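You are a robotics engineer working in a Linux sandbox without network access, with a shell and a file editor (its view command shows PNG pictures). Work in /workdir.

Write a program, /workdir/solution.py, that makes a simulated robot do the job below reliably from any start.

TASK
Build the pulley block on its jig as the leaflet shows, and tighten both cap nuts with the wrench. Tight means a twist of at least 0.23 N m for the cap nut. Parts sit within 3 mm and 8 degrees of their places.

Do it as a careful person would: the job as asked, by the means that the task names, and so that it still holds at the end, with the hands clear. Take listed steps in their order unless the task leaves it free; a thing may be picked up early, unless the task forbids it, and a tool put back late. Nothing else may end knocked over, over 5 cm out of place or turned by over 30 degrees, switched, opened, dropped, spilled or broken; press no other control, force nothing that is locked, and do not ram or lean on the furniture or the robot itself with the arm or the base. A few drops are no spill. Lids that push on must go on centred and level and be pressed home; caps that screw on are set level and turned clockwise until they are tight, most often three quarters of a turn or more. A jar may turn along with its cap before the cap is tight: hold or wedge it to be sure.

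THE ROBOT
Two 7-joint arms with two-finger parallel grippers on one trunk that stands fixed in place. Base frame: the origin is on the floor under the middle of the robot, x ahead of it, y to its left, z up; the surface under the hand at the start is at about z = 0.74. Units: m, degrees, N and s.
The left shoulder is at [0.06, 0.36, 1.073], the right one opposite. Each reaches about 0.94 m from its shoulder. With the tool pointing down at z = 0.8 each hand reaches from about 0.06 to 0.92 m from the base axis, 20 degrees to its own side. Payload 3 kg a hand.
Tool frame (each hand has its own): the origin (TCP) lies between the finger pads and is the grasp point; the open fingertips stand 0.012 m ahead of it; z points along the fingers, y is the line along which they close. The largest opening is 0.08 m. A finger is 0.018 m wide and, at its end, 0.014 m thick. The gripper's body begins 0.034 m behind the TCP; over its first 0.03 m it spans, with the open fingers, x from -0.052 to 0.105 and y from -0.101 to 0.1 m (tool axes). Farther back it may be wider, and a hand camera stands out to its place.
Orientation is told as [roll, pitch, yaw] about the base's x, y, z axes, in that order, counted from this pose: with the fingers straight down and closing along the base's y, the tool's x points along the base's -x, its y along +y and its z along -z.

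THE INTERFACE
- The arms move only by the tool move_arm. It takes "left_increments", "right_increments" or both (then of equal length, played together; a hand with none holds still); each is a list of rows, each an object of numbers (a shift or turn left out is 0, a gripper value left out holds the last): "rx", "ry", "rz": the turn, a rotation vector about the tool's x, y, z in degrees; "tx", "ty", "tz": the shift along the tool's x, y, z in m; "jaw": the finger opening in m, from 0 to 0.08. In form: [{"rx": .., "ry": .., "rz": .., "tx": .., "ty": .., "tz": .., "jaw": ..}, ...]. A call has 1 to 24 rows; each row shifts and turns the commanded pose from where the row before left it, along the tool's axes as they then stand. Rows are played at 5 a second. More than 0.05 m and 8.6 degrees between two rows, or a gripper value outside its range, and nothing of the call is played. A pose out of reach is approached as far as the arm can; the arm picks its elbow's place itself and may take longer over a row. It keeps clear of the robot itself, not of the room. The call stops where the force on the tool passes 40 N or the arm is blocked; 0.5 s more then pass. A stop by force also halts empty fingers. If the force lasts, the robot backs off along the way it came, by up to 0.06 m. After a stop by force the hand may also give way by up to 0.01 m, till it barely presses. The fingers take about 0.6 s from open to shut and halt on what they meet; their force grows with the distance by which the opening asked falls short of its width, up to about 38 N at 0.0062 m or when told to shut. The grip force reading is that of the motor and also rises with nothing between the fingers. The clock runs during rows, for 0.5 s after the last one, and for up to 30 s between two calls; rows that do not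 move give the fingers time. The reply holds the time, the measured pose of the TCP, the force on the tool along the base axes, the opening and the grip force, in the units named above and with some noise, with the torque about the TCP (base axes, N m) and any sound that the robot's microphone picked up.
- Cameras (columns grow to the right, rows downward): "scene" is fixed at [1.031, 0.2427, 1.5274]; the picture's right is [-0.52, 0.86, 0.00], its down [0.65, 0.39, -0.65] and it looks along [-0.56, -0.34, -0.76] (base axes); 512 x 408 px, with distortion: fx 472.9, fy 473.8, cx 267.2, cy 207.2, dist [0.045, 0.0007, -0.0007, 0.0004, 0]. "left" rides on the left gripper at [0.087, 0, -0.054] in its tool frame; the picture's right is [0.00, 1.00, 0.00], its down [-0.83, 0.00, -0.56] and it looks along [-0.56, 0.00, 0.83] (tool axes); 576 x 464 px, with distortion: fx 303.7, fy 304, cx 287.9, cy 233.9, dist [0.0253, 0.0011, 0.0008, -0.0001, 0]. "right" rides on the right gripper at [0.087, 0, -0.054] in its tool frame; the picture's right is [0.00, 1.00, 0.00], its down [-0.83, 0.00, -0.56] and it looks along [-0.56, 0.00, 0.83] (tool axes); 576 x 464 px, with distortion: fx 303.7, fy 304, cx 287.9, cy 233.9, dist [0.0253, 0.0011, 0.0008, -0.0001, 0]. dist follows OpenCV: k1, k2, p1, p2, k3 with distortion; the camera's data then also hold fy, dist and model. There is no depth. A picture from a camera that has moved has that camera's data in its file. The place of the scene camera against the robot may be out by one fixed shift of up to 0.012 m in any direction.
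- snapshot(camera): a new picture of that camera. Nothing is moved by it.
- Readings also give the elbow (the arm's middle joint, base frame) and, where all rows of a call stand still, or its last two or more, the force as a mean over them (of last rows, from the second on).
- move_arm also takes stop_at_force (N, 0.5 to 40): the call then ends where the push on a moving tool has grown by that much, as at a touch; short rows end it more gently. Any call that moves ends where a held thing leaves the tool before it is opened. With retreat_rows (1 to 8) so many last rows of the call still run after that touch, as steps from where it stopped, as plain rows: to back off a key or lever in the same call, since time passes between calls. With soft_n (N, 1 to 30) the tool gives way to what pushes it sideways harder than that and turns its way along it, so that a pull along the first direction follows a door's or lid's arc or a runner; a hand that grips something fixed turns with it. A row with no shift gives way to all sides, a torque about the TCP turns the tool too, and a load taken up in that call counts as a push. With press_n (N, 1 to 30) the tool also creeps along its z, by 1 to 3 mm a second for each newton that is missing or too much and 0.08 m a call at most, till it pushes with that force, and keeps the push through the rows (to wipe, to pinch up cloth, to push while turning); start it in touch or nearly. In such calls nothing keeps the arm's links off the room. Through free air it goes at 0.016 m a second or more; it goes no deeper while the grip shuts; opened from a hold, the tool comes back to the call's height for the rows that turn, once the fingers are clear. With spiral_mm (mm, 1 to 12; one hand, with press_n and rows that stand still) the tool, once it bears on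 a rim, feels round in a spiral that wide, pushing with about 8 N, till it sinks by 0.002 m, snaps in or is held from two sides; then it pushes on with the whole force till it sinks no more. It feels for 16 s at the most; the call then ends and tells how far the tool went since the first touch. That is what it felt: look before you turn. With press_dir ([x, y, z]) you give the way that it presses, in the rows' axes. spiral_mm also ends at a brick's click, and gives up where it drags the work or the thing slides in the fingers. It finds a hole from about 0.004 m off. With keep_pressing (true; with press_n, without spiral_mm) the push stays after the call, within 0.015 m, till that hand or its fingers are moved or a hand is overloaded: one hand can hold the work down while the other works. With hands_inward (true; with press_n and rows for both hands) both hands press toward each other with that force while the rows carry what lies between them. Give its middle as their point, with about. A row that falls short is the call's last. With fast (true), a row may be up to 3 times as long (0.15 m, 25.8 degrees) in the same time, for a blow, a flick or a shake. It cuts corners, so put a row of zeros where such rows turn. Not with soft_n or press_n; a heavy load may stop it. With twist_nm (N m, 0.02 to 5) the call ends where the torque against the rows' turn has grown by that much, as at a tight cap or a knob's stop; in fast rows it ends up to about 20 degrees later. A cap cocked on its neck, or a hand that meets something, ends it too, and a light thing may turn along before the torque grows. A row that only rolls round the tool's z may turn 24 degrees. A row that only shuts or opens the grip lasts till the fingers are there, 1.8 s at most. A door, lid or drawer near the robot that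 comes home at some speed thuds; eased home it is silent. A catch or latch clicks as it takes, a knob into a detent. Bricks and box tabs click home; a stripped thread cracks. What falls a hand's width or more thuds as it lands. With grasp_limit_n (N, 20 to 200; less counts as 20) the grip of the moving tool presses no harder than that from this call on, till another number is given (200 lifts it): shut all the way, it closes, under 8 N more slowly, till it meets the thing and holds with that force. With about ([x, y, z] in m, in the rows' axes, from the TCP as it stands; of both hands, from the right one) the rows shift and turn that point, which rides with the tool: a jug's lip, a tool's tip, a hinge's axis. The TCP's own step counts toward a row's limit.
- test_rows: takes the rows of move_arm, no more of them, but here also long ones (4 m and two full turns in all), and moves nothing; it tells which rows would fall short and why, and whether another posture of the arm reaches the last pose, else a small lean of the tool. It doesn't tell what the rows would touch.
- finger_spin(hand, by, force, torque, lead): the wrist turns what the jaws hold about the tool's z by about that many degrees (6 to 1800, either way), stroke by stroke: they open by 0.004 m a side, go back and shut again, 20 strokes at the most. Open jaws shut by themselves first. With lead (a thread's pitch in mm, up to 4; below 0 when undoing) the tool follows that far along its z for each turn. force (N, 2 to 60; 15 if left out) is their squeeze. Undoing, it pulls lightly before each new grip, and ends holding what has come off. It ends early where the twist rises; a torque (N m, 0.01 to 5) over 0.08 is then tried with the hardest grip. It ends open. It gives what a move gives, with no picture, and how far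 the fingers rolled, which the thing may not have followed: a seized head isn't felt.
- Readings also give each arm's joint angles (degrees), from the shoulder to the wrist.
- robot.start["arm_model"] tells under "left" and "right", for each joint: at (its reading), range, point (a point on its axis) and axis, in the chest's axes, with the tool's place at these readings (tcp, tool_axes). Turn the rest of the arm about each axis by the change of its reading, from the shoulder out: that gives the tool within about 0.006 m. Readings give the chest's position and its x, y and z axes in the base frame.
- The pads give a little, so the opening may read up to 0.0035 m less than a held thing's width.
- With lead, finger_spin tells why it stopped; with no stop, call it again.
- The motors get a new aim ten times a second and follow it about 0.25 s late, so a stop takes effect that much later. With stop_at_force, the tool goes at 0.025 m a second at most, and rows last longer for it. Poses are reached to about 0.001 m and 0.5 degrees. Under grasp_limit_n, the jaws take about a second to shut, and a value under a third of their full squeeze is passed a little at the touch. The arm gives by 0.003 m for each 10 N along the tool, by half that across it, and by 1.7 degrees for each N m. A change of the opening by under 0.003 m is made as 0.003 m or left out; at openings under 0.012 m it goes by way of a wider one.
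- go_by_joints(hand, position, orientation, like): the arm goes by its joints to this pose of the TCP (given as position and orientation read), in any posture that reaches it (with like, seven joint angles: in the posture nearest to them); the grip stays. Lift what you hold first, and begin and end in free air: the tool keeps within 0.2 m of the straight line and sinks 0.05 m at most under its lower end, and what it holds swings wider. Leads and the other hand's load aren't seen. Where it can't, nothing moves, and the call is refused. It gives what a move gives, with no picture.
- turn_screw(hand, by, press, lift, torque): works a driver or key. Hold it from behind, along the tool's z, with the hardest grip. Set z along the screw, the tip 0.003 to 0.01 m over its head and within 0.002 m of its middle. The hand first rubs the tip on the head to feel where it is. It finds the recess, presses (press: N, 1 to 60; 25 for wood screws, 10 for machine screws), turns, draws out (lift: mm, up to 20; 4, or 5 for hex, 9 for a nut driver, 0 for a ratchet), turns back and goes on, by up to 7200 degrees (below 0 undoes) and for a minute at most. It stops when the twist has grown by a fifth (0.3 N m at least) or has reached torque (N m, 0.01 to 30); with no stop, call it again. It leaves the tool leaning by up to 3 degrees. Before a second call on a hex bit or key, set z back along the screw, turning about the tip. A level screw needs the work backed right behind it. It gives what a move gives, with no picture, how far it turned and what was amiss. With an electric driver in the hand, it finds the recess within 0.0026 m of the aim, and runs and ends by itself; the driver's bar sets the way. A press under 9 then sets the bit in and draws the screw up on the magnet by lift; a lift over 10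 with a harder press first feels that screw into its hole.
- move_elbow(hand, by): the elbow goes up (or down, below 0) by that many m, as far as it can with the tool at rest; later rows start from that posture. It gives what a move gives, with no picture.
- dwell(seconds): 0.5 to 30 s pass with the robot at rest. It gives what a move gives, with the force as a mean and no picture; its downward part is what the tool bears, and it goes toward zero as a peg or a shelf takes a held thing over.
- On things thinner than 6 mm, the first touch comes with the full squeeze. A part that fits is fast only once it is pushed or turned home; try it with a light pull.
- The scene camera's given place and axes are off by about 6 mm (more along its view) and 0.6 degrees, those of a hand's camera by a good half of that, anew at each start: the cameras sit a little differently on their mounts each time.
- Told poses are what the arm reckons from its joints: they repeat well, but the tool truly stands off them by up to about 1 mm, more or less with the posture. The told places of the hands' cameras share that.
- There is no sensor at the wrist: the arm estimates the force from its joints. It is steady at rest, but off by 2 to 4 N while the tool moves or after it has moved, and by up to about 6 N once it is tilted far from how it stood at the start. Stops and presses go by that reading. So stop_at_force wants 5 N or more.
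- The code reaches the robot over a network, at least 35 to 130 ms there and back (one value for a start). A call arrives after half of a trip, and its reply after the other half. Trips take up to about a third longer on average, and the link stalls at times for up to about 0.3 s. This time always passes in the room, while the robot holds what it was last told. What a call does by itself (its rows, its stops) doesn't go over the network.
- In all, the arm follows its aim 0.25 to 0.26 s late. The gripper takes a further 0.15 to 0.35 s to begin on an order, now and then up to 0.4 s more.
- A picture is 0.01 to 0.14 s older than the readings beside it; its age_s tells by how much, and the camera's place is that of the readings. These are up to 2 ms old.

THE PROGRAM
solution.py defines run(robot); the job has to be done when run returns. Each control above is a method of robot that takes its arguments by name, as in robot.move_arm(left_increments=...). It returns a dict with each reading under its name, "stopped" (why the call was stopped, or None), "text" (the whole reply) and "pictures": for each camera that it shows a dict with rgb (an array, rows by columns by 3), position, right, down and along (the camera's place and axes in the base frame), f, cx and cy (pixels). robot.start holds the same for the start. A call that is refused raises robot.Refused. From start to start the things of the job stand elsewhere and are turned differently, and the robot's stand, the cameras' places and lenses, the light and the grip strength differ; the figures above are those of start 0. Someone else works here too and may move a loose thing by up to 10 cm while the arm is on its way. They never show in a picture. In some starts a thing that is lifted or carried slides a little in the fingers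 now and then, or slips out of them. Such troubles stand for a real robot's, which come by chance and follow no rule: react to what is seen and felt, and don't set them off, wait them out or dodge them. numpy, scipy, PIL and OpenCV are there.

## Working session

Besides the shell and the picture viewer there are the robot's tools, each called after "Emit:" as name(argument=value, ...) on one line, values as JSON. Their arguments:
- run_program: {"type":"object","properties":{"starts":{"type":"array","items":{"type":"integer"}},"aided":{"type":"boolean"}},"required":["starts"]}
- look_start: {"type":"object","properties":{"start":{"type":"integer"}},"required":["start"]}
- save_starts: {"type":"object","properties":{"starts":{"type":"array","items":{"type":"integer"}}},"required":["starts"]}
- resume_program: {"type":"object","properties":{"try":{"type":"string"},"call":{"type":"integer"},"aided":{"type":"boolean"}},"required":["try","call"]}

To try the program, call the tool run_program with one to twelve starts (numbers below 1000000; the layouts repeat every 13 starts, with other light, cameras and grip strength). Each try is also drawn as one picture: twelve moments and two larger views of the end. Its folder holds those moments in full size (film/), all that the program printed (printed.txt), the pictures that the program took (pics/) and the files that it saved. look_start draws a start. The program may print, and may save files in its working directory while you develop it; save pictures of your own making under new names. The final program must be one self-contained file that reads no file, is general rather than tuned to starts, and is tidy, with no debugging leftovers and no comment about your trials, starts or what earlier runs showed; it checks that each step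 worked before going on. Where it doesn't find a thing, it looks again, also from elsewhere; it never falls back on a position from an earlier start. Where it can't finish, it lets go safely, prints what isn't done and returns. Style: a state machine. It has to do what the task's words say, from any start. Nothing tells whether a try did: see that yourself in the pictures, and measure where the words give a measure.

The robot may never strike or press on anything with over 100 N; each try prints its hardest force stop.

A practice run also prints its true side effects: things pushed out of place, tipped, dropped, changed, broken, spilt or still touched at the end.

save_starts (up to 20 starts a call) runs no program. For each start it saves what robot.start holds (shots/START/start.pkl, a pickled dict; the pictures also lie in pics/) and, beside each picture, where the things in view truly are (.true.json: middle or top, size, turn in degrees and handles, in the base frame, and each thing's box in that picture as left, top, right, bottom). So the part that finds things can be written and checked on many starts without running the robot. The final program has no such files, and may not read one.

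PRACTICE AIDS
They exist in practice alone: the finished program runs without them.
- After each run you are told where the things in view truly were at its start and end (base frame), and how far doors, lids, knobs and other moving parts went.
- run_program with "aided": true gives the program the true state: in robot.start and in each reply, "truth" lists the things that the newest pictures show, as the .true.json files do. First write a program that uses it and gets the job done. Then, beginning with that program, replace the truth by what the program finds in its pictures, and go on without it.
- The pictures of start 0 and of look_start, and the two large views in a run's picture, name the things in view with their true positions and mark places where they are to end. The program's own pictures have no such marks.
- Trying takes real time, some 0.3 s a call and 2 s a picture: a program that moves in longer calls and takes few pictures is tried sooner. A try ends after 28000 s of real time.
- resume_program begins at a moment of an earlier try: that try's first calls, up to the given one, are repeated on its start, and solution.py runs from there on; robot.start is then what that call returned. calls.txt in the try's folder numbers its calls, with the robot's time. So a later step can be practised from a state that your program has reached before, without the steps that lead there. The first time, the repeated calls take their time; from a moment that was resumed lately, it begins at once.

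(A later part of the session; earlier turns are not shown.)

Emit:
run_program(starts=[2056,2057,2058,2059,2060])

```text
start 2056: the program ran to its end; ended at 1920 s after 663 calls; force stops 0; side effects: none; picture: runs/061_start2056/film.png
truly, at the start (base frame, m): long axle sleeve middle [0.884, 0.157, 0.758], turned -106.0 degrees; nylon sheave middle [0.854, -0.052, 0.748], turned 88.0 degrees; short collar middle [0.802, 0.072, 0.746], turned 101.0 degrees; nylon sheave middle [0.697, 0.101, 0.748], turned -105.0 degrees; short collar middle [0.662, 0.18, 0.746], turned -130.0 degrees; divider disc middle [0.477, 0.042, 0.741], turned -172.0 degrees; cheek plate middle [0.34, 0.135, 0.752], turned 180.0 degrees; lifting hook middle [0.293, 0.019, 0.747], turned -105.0 degrees; cap nut middle [0.369, -0.024, 0.748], turned -24.0 degrees; cap nut middle [0.54, 0.17, 0.748], turned -88.0 degrees; leaflet middle [0.507, -0.271, 0.873], turned -174.0 degrees; wrench middle [0.385, -0.09, 0.755], turned -180.0 degrees
truly, at the end (base frame, m): nylon sheave middle [0.675, -0.03, 0.792], turned 59.0 degrees; short collar middle [0.604, -0.03, 0.77], turned -65.0 degrees; nylon sheave middle [0.676, -0.03, 0.772], turned 73.0 degrees; divider disc middle [0.676, -0.03, 0.782], turned 8.0 degrees; cheek plate middle [0.64, -0.03, 0.803], turned 0.0 degrees; lifting hook middle [0.566, -0.028, 0.782], turned -180.0 degrees; cap nut middle [0.604, -0.03, 0.815], turned -100.0 degrees; cap nut middle [0.676, -0.03, 0.815], turned 78.0 degrees
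the sleeve on its stud: stopped in row 6 (left hand): the held thing left the tool; the commanded pose is now the measured one
The pulley block is built and both nuts are tight.

start 2057: the program ran to its end; ended at 1649 s after 572 calls; force stops 0; side effects: none; picture: runs/061_start2057/film.png
truly, at the start (base frame, m): long axle sleeve middle [0.722, 0.214, 0.758], turned 71.0 degrees; nylon sheave middle [0.592, 0.149, 0.748], turned -110.0 degrees; short collar middle [0.586, -0.047, 0.746], turned -149.0 degrees; nylon sheave middle [0.831, 0.2, 0.748], turned 38.0 degrees; short collar middle [0.566, 0.223, 0.746], turned -124.0 degrees; divider disc middle [0.416, 0.146, 0.748], turned 180.0 degrees; cheek plate middle [0.263, 0.148, 0.749], turned -179.0 degrees; lifting hook middle [0.429, 0.053, 0.747], turned 0.0 degrees; cap nut middle [0.753, 0.027, 0.748], turned 13.0 degrees; cap nut middle [0.848, -0.003, 0.748], turned 90.0 degrees; leaflet middle [0.429, -0.204, 0.873], turned -174.0 degrees; wrench middle [0.335, -0.04, 0.755], turned -180.0 degrees; ignition lead boot middle [0.515, -0.413, 0.747], turned 180.0 degrees; ignition lead boot middle [0.575, -0.413, 0.747], turned 180.0 degrees
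truly, at the end (base frame, m): nylon sheave middle [0.627, 0.02, 0.772], turned 71.0 degrees; short collar middle [0.554, 0.02, 0.77], turned 4.0 degrees; nylon sheave middle [0.626, 0.02, 0.792], turned -142.0 degrees; divider disc middle [0.626, 0.02, 0.782], turned 105.0 degrees; cheek plate middle [0.59, 0.02, 0.803], turned 180.0 degrees; lifting hook middle [0.516, 0.021, 0.782], turned -178.0 degrees; cap nut middle [0.626, 0.02, 0.815], turned 23.0 degrees; cap nut middle [0.554, 0.02, 0.815], turned -107.0 degrees
The pulley block is built and both nuts are tight.

start 2058: the program ran to its end; ended at 2464 s after 892 calls; force stops 0; side effects: none; picture: runs/061_start2058/film.png
truly, at the start (base frame, m): long axle sleeve middle [0.804, -0.213, 0.758], turned 37.0 degrees; nylon sheave middle [0.693, -0.075, 0.748], turned -41.0 degrees; short collar middle [0.641, -0.191, 0.746], turned -6.0 degrees; nylon sheave middle [0.579, -0.208, 0.748], turned 175.0 degrees; short collar middle [0.626, -0.115, 0.746], turned 174.0 degrees; divider disc middle [0.699, -0.297, 0.741], turned -68.0 degrees; cheek plate middle [0.615, -0.41, 0.752], turned -90.0 degrees; lifting hook middle [0.759, -0.423, 0.747], turned 107.0 degrees; cap nut middle [0.745, 0.162, 0.748], turned -106.0 degrees; cap nut middle [0.64, 0.147, 0.748], turned 94.0 degrees; red dripper middle [0.68, 0.17, 0.754], turned -90.0 degrees; blue dripper middle [0.6, 0.22, 0.754], turned -90.0 degrees; blanking cap middle [0.68, 0.29, 0.75], turned -90.0 degrees; yellow dripper middle [0.6, 0.34, 0.754], turned -90.0 degrees; red dripper middle [0.68, 0.4, 0.754], turned -90.0 degrees; wrench middle [0.84, -0.365, 0.755], turned -90.0 degrees
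truly, at the end (base frame, m): nylon sheave middle [0.78, -0.073, 0.772], turned -131.0 degrees; nylon sheave middle [0.78, -0.074, 0.792], turned 84.0 degrees; divider disc middle [0.78, -0.074, 0.782], turned -158.0 degrees; cheek plate middle [0.78, -0.11, 0.803], turned -90.0 degrees; lifting hook middle [0.778, -0.185, 0.782], turned -89.0 degrees; cap nut middle [0.78, -0.146, 0.815], turned -72.0 degrees; cap nut middle [0.78, -0.074, 0.815], turned 111.0 degrees
a cap nut over the hook: stopped in row 15 (left hand): the held thing left the tool; the commanded pose is now the measured one
a cap nut over the hook: stopped in row 8 (right hand): the held thing left the tool; the commanded pose is now the measured one
a cap nut over the hook: stopped in row 5 (right hand): the held thing left the tool; the commanded pose is now the measured one
a cap nut over the hook: stopped in row 5 (left hand): the held thing left the tool; the commanded pose is now the measured one
The pulley block is built and both nuts are tight.

start 2059: the program ran to its end; ended at 1742 s after 630 calls; force stops 0; side effects: none; picture: runs/061_start2059/film.png
truly, at the start (base frame, m): long axle sleeve middle [0.416, -0.078, 0.758], turned 81.0 degrees; nylon sheave middle [0.768, -0.139, 0.748], turned -72.0 degrees; short collar middle [0.835, -0.1, 0.746], turned 176.0 degrees; nylon sheave middle [0.75, 0.05, 0.748], turned -40.0 degrees; short collar middle [0.542, -0.169, 0.746], turned -31.0 degrees; divider disc middle [0.554, -0.023, 0.741], turned -162.0 degrees; cheek plate middle [0.331, 0.073, 0.748], turned -179.0 degrees; lifting hook middle [0.328, -0.08, 0.747], turned -93.0 degrees; cap nut middle [0.67, -0.009, 0.748], turned 112.0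 degrees; cap nut middle [0.618, 0.027, 0.748], turned 14.0 degrees; leaflet middle [0.501, -0.372, 0.873], turned -175.0 degrees; wrench middle [0.385, -0.19, 0.755], turned -180.0 degrees; red dripper middle [0.92, -0.03, 0.754], turned 180.0 degrees; blue dripper middle [0.97, 0.05, 0.754], turned 180.0 degrees
truly, at the end (base frame, m): long axle sleeve middle [0.676, -0.13, 0.782], turned -103.0 degrees; nylon sheave middle [0.676, -0.13, 0.772], turned -163.0 degrees; nylon sheave middle [0.676, -0.13, 0.792], turned 125.0 degrees; short collar middle [0.604, -0.13, 0.77], turned -76.0 degrees; divider disc middle [0.676, -0.13, 0.782], turned 16.0 degrees; cheek plate middle [0.64, -0.131, 0.803], turned 0.0 degrees; lifting hook middle [0.566, -0.127, 0.782], turned 180.0 degrees; cap nut middle [0.676, -0.13, 0.815], turned -117.0 degrees; cap nut middle [0.604, -0.13, 0.815], turned 76.0 degrees; leaflet middle [0.501, -0.372, 0.873], turned -175.0 degrees
The pulley block is built and both nuts are tight.

start 2060: the program ran to its end; ended at 1869 s after 636 calls; force stops 0; side effects: none; picture: runs/061_start2060/film.png
truly, at the start (base frame, m): long axle sleeve middle [0.729, -0.012, 0.758], turned -113.0 degrees; nylon sheave middle [0.806, 0.119, 0.748], turned 31.0 degrees; short collar middle [0.711, 0.082, 0.746], turned 77.0 degrees; nylon sheave middle [0.529, 0.218, 0.748], turned -79.0 degrees; short collar middle [0.487, -0.035, 0.746], turned -31.0 degrees; divider disc middle [0.446, 0.22, 0.748], turned -175.0 degrees; cheek plate middle [0.289, 0.182, 0.752], turned -178.0 degrees; lifting hook middle [0.288, 0.059, 0.747], turned -29.0 degrees; cap nut middle [0.607, -0.039, 0.748], turned -71.0 degrees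; cap nut middle [0.624, 0.136, 0.748], turned -13.0 degrees; leaflet middle [0.609, -0.184, 0.873], turned -177.0 degrees; wrench middle [0.335, -0.04, 0.755], turned -180.0 degrees; ignition lead boot middle [0.515, -0.413, 0.747], turned 180.0 degrees; ignition lead boot middle [0.575, -0.413, 0.747], turned 180.0 degrees
truly, at the end (base frame, m): nylon sheave middle [0.626, 0.019, 0.792], turned -151.0 degrees; nylon sheave middle [0.626, 0.02, 0.772], turned 101.0 degrees; short collar middle [0.554, 0.02, 0.77], turned -56.0 degrees; divider disc middle [0.627, 0.02, 0.782], turned 144.0 degrees; cheek plate middle [0.59, 0.02, 0.803], turned -1.0 degrees; lifting hook middle [0.516, 0.023, 0.782], turned 180.0 degrees; cap nut middle [0.626, 0.02, 0.815], turned 50.0 degrees; cap nut middle [0.554, 0.02, 0.815], turned -38.0 degrees
the sleeve on its stud: stopped in row 5 (left hand): the held thing left the tool; the commanded pose is now the measured one
the second sheave on the sleeve: stopped in row 5 (left hand): the held thing left the tool; the commanded pose is now the measured one
a cap nut over the hook: stopped in row 14 (left hand): the held thing left the tool; the commanded pose is now the measured one
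The pulley block is built and both nuts are tight.
```

```bash
cd /workdir && ls runs/061_start2058 runs/061_start2058/film && cat runs/061_start2058/printed.txt && python3 -c "
from PIL import Image, ImageDraw
import glob
runs=sorted(glob.glob('runs/060_start205*'))+sorted(glob.glob('runs/061_start*'))
ims=[]
for r in runs:
    f=sorted(glob.glob(r+'/film/11_*.png'))[0]
    im=Image.open(f).convert('RGB'); print(r,f,im.size)
    im=im.resize((480,int(480*im.size[1]/im.size[0])))
    ImageDraw.Draw(im).text((4,4),r[-4:],fill=(255,0,0))
    ims.append(im)
w,h=ims[0].size
M=Image.new('RGB',(w*4,h*3))
for i,im in enumerate(ims): M.paste(im,((i%4)*w,(i//4)*h))
M.save('dev/end_montage.png')
ims=[]
for r in runs:
    fs=sorted(f for f in glob.glob(r+'/pics/*.png') if 'scene' not in f)
    for f in fs[-2:]:
        im=Image.open(f).convert('RGB').resize((384,309))
        ImageDraw.Draw(im).text((4,4),r[-4:],fill=(255,0,0))
        ims.append(im)
w,h=ims[0].size
M=Image.new('RGB',(w*4,h*5))
for i,im in enumerate(ims): M.paste(im,((i%4)*w,(i//4)*h))
M.save('dev/end_hand_montage.png')
"
```

```text
runs/061_start2058:
calls.txt
film
film.png
pics
printed.txt
solution.py

runs/061_start2058/film:
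00_0s.png
01_53s.png
02_132s.png
03_218s.png
04_351s.png
05_489s.png
06_772s.png
07_1068s.png
08_1327s.png
09_1695s.png
10_2014s.png
11_2464s.png
a cap nut over the hook: stopped in row 15 (left hand): the held thing left the tool; the commanded pose is now the measured one
a cap nut over the hook: stopped in row 8 (right hand): the held thing left the tool; the commanded pose is now the measured one
a cap nut over the hook: stopped in row 5 (right hand): the held thing left the tool; the commanded pose is now the measured one
a cap nut over the hook: stopped in row 5 (left hand): the held thing left the tool; the commanded pose is now the measured one
The pulley block is built and both nuts are tight.
runs/060_start2051 runs/060_start2051/film/11_1645s.png (640, 400)
runs/060_start2052 runs/060_start2052/film/11_1508s.png (640, 400)
runs/060_start2053 runs/060_start2053/film/11_1504s.png (640, 400)
runs/060_start2054 runs/060_start2054/film/11_1525s.png (640, 400)
runs/060_start2055 runs/060_start2055/film/11_1467s.png (640, 400)
runs/061_start2056 runs/061_start2056/film/11_1920s.png (640, 400)
runs/061_start2057 runs/061_start2057/film/11_1649s.png (640, 400)
runs/061_start2058 runs/061_start2058/film/11_2464s.png (640, 400)
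runs/061_start2059 runs/061_start2059/film/11_1742s.png (640, 400)
runs/061_start2060 runs/061_start2060/film/11_1869s.png (640, 400)
```

View /workdir/dev/end_montage.png

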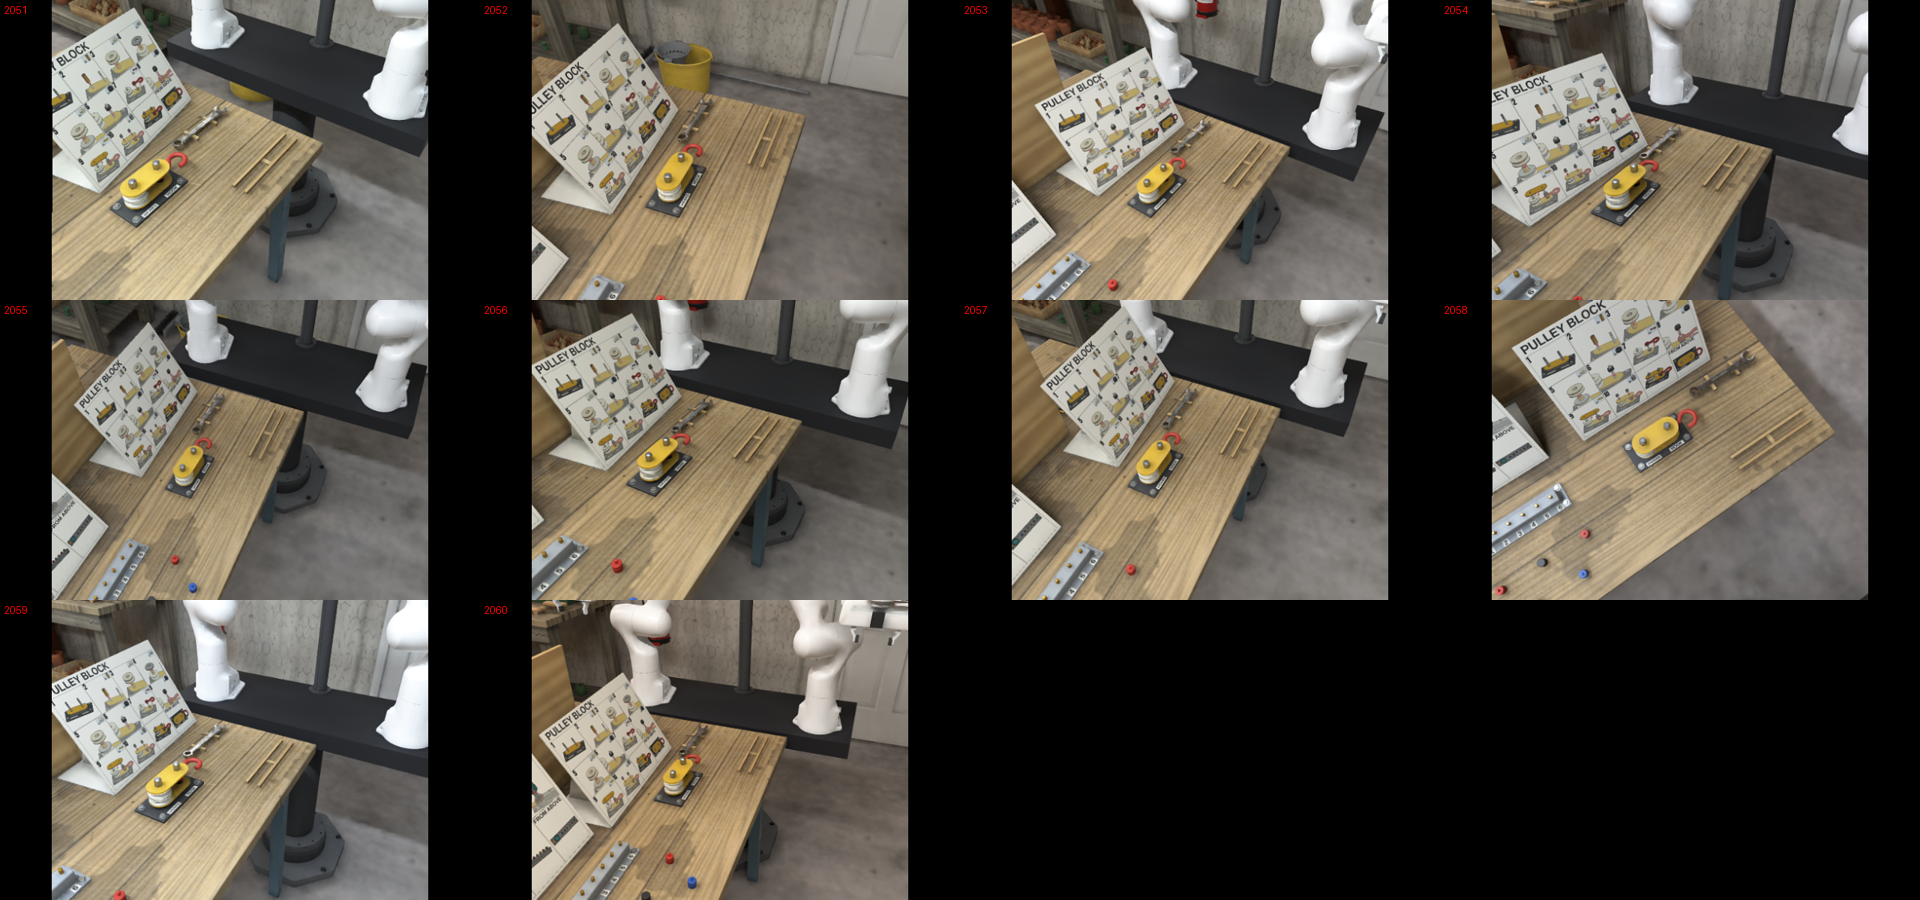

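View /workdir/dev/end_hand_montage.png

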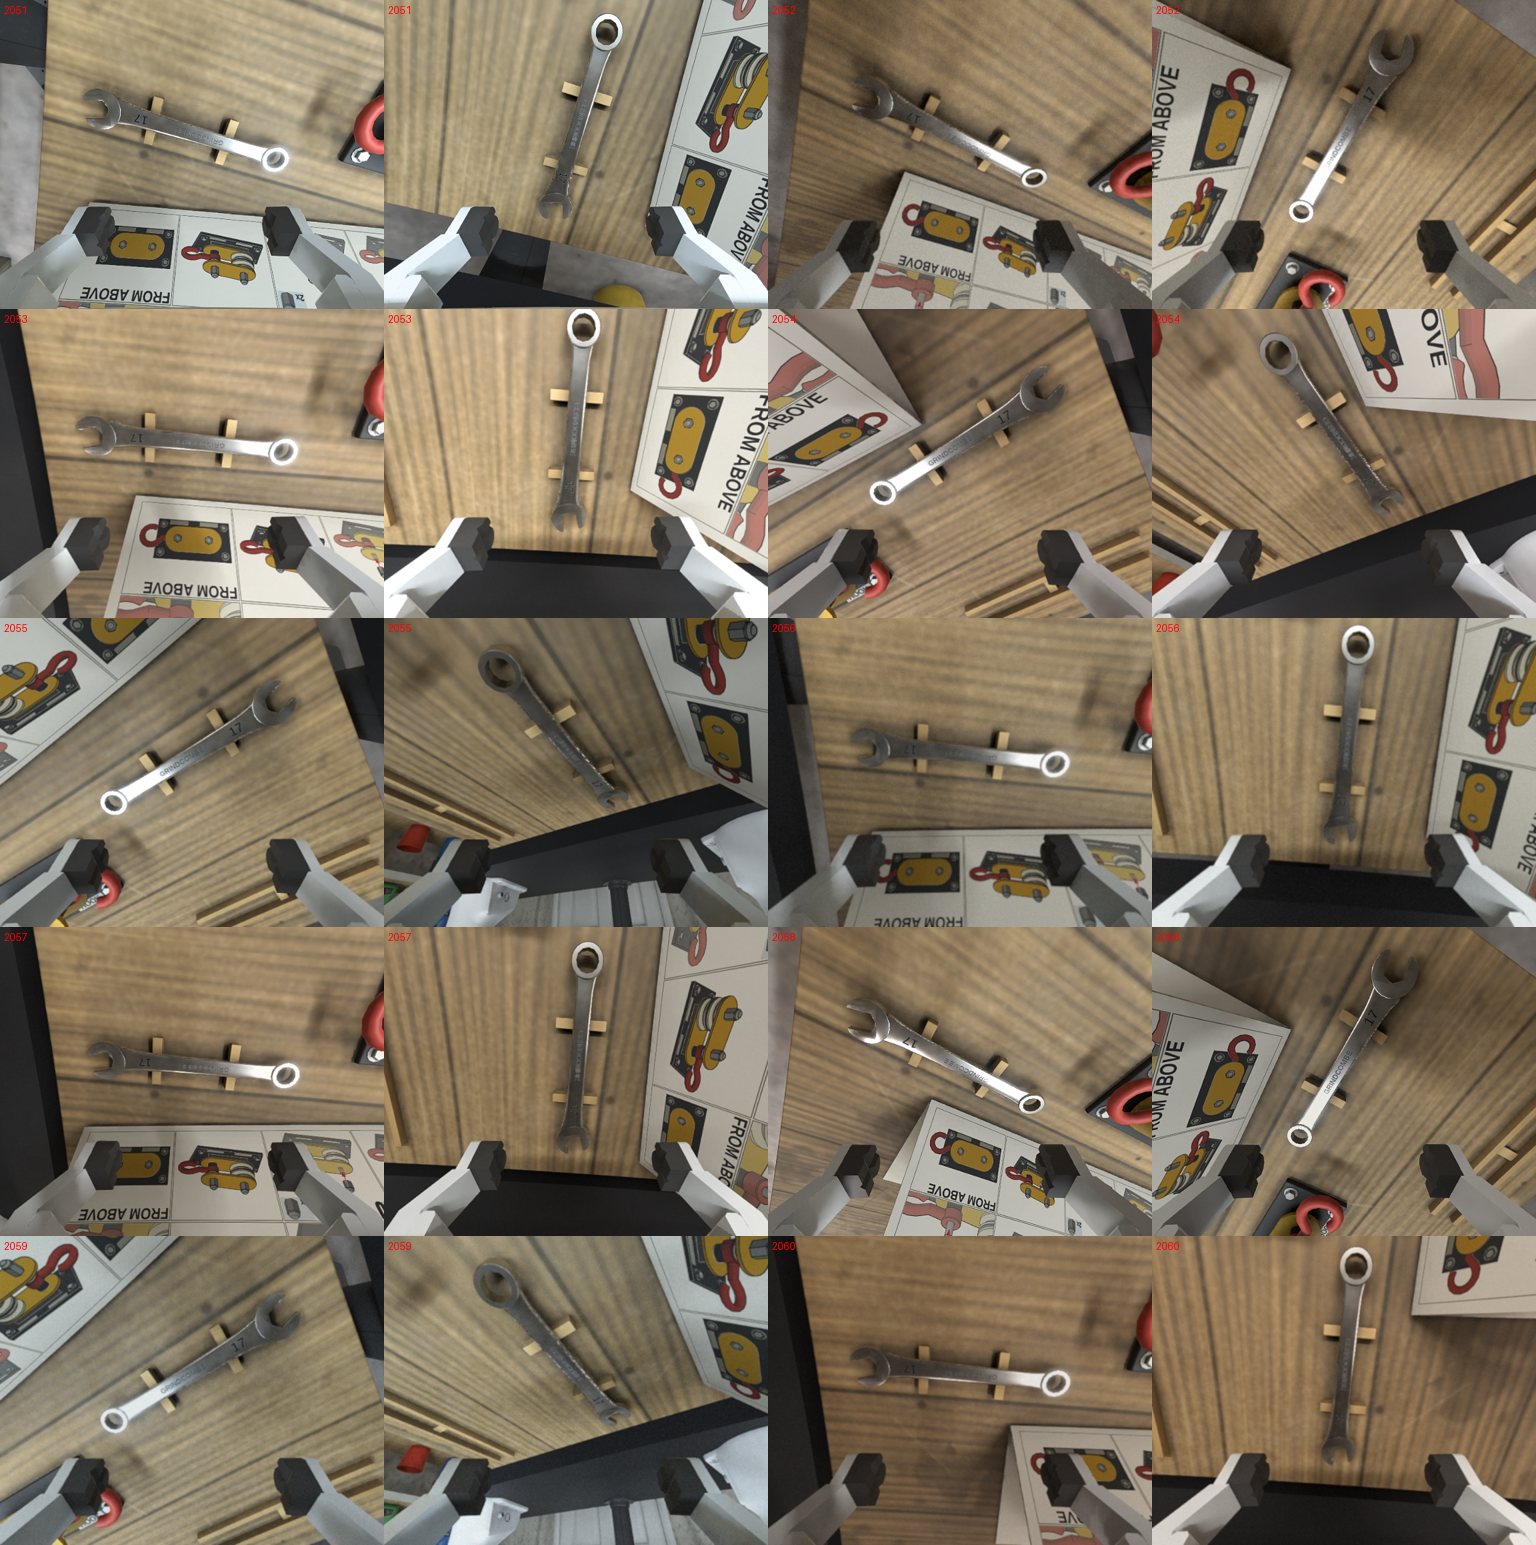

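```bash
cd /workdir && for r in runs/060_start205* runs/061_start*; do cmp -s $r/solution.py solution.py && s=same || s=DIFFERENT; echo "== $r $s"; grep -i "twist" $r/calls.txt | cut -c1-260 | tail -6; done; echo; grep -nE "open\(|imwrite|\.save\(|truth|pickle|debug|trial" solution.py | head; grep -n "print(" solution.py; tail -30 runs/061_start2060/calls.txt | cut -c1-200
```

```text
== runs/060_start2051 same
== runs/060_start2052 same
== runs/060_start2053 same
== runs/060_start2054 same
== runs/060_start2055 same
== runs/061_start2056 same
== runs/061_start2057 same
== runs/061_start2058 same
== runs/061_start2059 same
== runs/061_start2060 same

694:        def misses(trial):
698:                in zip(arrange(trial), found)])
822:        stencils = footprint(shape, rest)
852:def footprint(shape, rest):
1972:                print(f"{self.steps[0].text}: {trouble}")
2508:                print(f"While leaving off: {trouble}")
2510:            print(f"Not done: {step.text}")
2512:            print("The pulley block is built and both nuts are tight.")
607 1793.8 s move_arm
608 1793.9 s snapshot
609 1795.4 s move_arm
610 1800.6 s move_arm
611 1800.7 s snapshot
612 1806.0 s move_arm
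613 1806.1 s snapshot
614 1811.5 s move_arm
615 1811.6 s snapshot
616 1813.5 s move_arm
617 1813.6 s snapshot
618 1819.8 s move_arm
619 1822.8 s move_arm
620 1822.8 s snapshot
621 1824.8 s move_arm
622 1826.0 s move_arm
623 1827.2 s move_arm
624 1828.4 s move_arm
625 1830.8 s move_arm
626 1833.0 s move_arm
627 1834.8 s move_arm
628 1840.5 s move_arm
629 1842.8 s move_arm
630 1843.0 s snapshot
631 1847.6 s move_arm
632 1847.7 s snapshot
633 1852.3 s move_arm
634 1852.4 s snapshot
635 1867.5 s move_arm
636 1869.3 s move_arm
```

```bash
cd /workdir && grep -nE "TIGHT|twist" solution.py | head -40
```

```text
1890:    TIGHTEN = auto()
2434:        return State.TIGHTEN
2440:        def twist():
2447:        start, first, twists = heading(arm.tool[:, 1]), twist(), [0.0]
2448:        while (min(twists[-2:]) < TORQUE and wrap(start - heading(arm.tool[:, 1])) < self.end.swing - 1
2450:            twists.append(twist() - first)
2451:        self.tight = min(twists[-2:]) >= TORQUE and self.ring_height() < 5 * MM
2453:        swing(2 + 2 * np.clip(twists[-1], 0, 1.5))
```

```bash
cd /workdir && grep -n "^TORQUE" solution.py && sed -n 2436,2516p solution.py && python3 -m py_compile solution.py && echo compiled
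```

```text
1924:TORQUE = 0.7            # N m: well over what is asked, as the reading is coarse
    def tighten(self):
        arm, part = self.arm, self.nuts[self.steps[0].stud]
        axis = shift(*(arm.tool @ inverse(self.hold))[:3, 3])

        def twist():
            lever = arm.tool[:3, 3] - axis[:3, 3]
            return arm.read("ft_torque")[2] + np.cross(lever, arm.read("wrist_force"))[2]

        def swing(angle):
            return arm.slide(axis @ turn(z=angle) @ inverse(axis) @ arm.tool)

        start, first, twists = heading(arm.tool[:, 1]), twist(), [0.0]
        while (min(twists[-2:]) < TORQUE and wrap(start - heading(arm.tool[:, 1])) < self.end.swing - 1
               and swing(-3)):
            twists.append(twist() - first)
        self.tight = min(twists[-2:]) >= TORQUE and self.ring_height() < 5 * MM
        part.pose = part.pose @ turn(z=wrap(heading(arm.tool[:, 1]) - start))
        swing(2 + 2 * np.clip(twists[-1], 0, 1.5))
        return State.LIFT_OFF

    def lift_off(self):
        arm = self.arm
        pose = arm.tool @ inverse(self.hold)
        ring = shift(*pose[:3, 3]) @ turn(z=heading(pose[:, 0]))
        self.rock(ring, rocking(0, 6 * MM, 0.5 * MM, 1.5))
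        if self.ring_height() < 15 * MM:
            return State.LIFT_OFF
        arm.rise(12 * MM, pace=4 * MM)
        self.see_hold()
        tight, self.tight = self.tight, False
        return self.step_done() if tight else State.CARRY

    def put_back(self):
        self.lay_down(self.end.pose)
        return State.INSPECT

    def recover(self):
        if self.arm is None:
            return State.PREPARE
        if self.hold is not None and self.is_holding():
            self.failed += [self.end.pose @ self.hold] if self.end else []
            self.arm.rise(20 * MM)
            return State.CARRY
        if self.hold is not None:
            self.part.pose, self.hold = self.arm.tool @ inverse(self.hold), None
        self.arm.set_jaw(self.arm.opening + 9 * MM)
        self.arm.rise(40 * MM)
        if self.hindered is State.PICK:
            self.failed.append(self.way.tool)
            self.balks += 1
        if self.hindered is State.MOUNT and apart(self.part.pose, self.end.pose) < 8 * MM:
            return self.leave_on(self.end.pose)
        if self.hindered in (State.PREPARE, State.CHECK, State.SPIN, State.ALIGN):
            return self.hindered
        return self.lose() if self.part else State.SURVEY

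    def set_aside(self):
        """Lays what is still held on bare wood."""
        for end in self.layings(self.bench)[:1]:
            self.lay_down(end.pose)

    def go_home(self):
        if self.hold is not None:
            self.let_go()
        self.travel(self.arm.home)

    def finish(self):
        for action, is_due in ((self.set_aside, self.hold is not None), (self.go_home, self.arm)):
            try:
                if is_due:
                    action()
            except self.troubles as trouble:
                print(f"While leaving off: {trouble}")
        for step in self.steps:
            print(f"Not done: {step.text}")
        if not self.steps:
            print("The pulley block is built and both nuts are tight.")


def run(robot):
    Job(robot).run()
compiled
```

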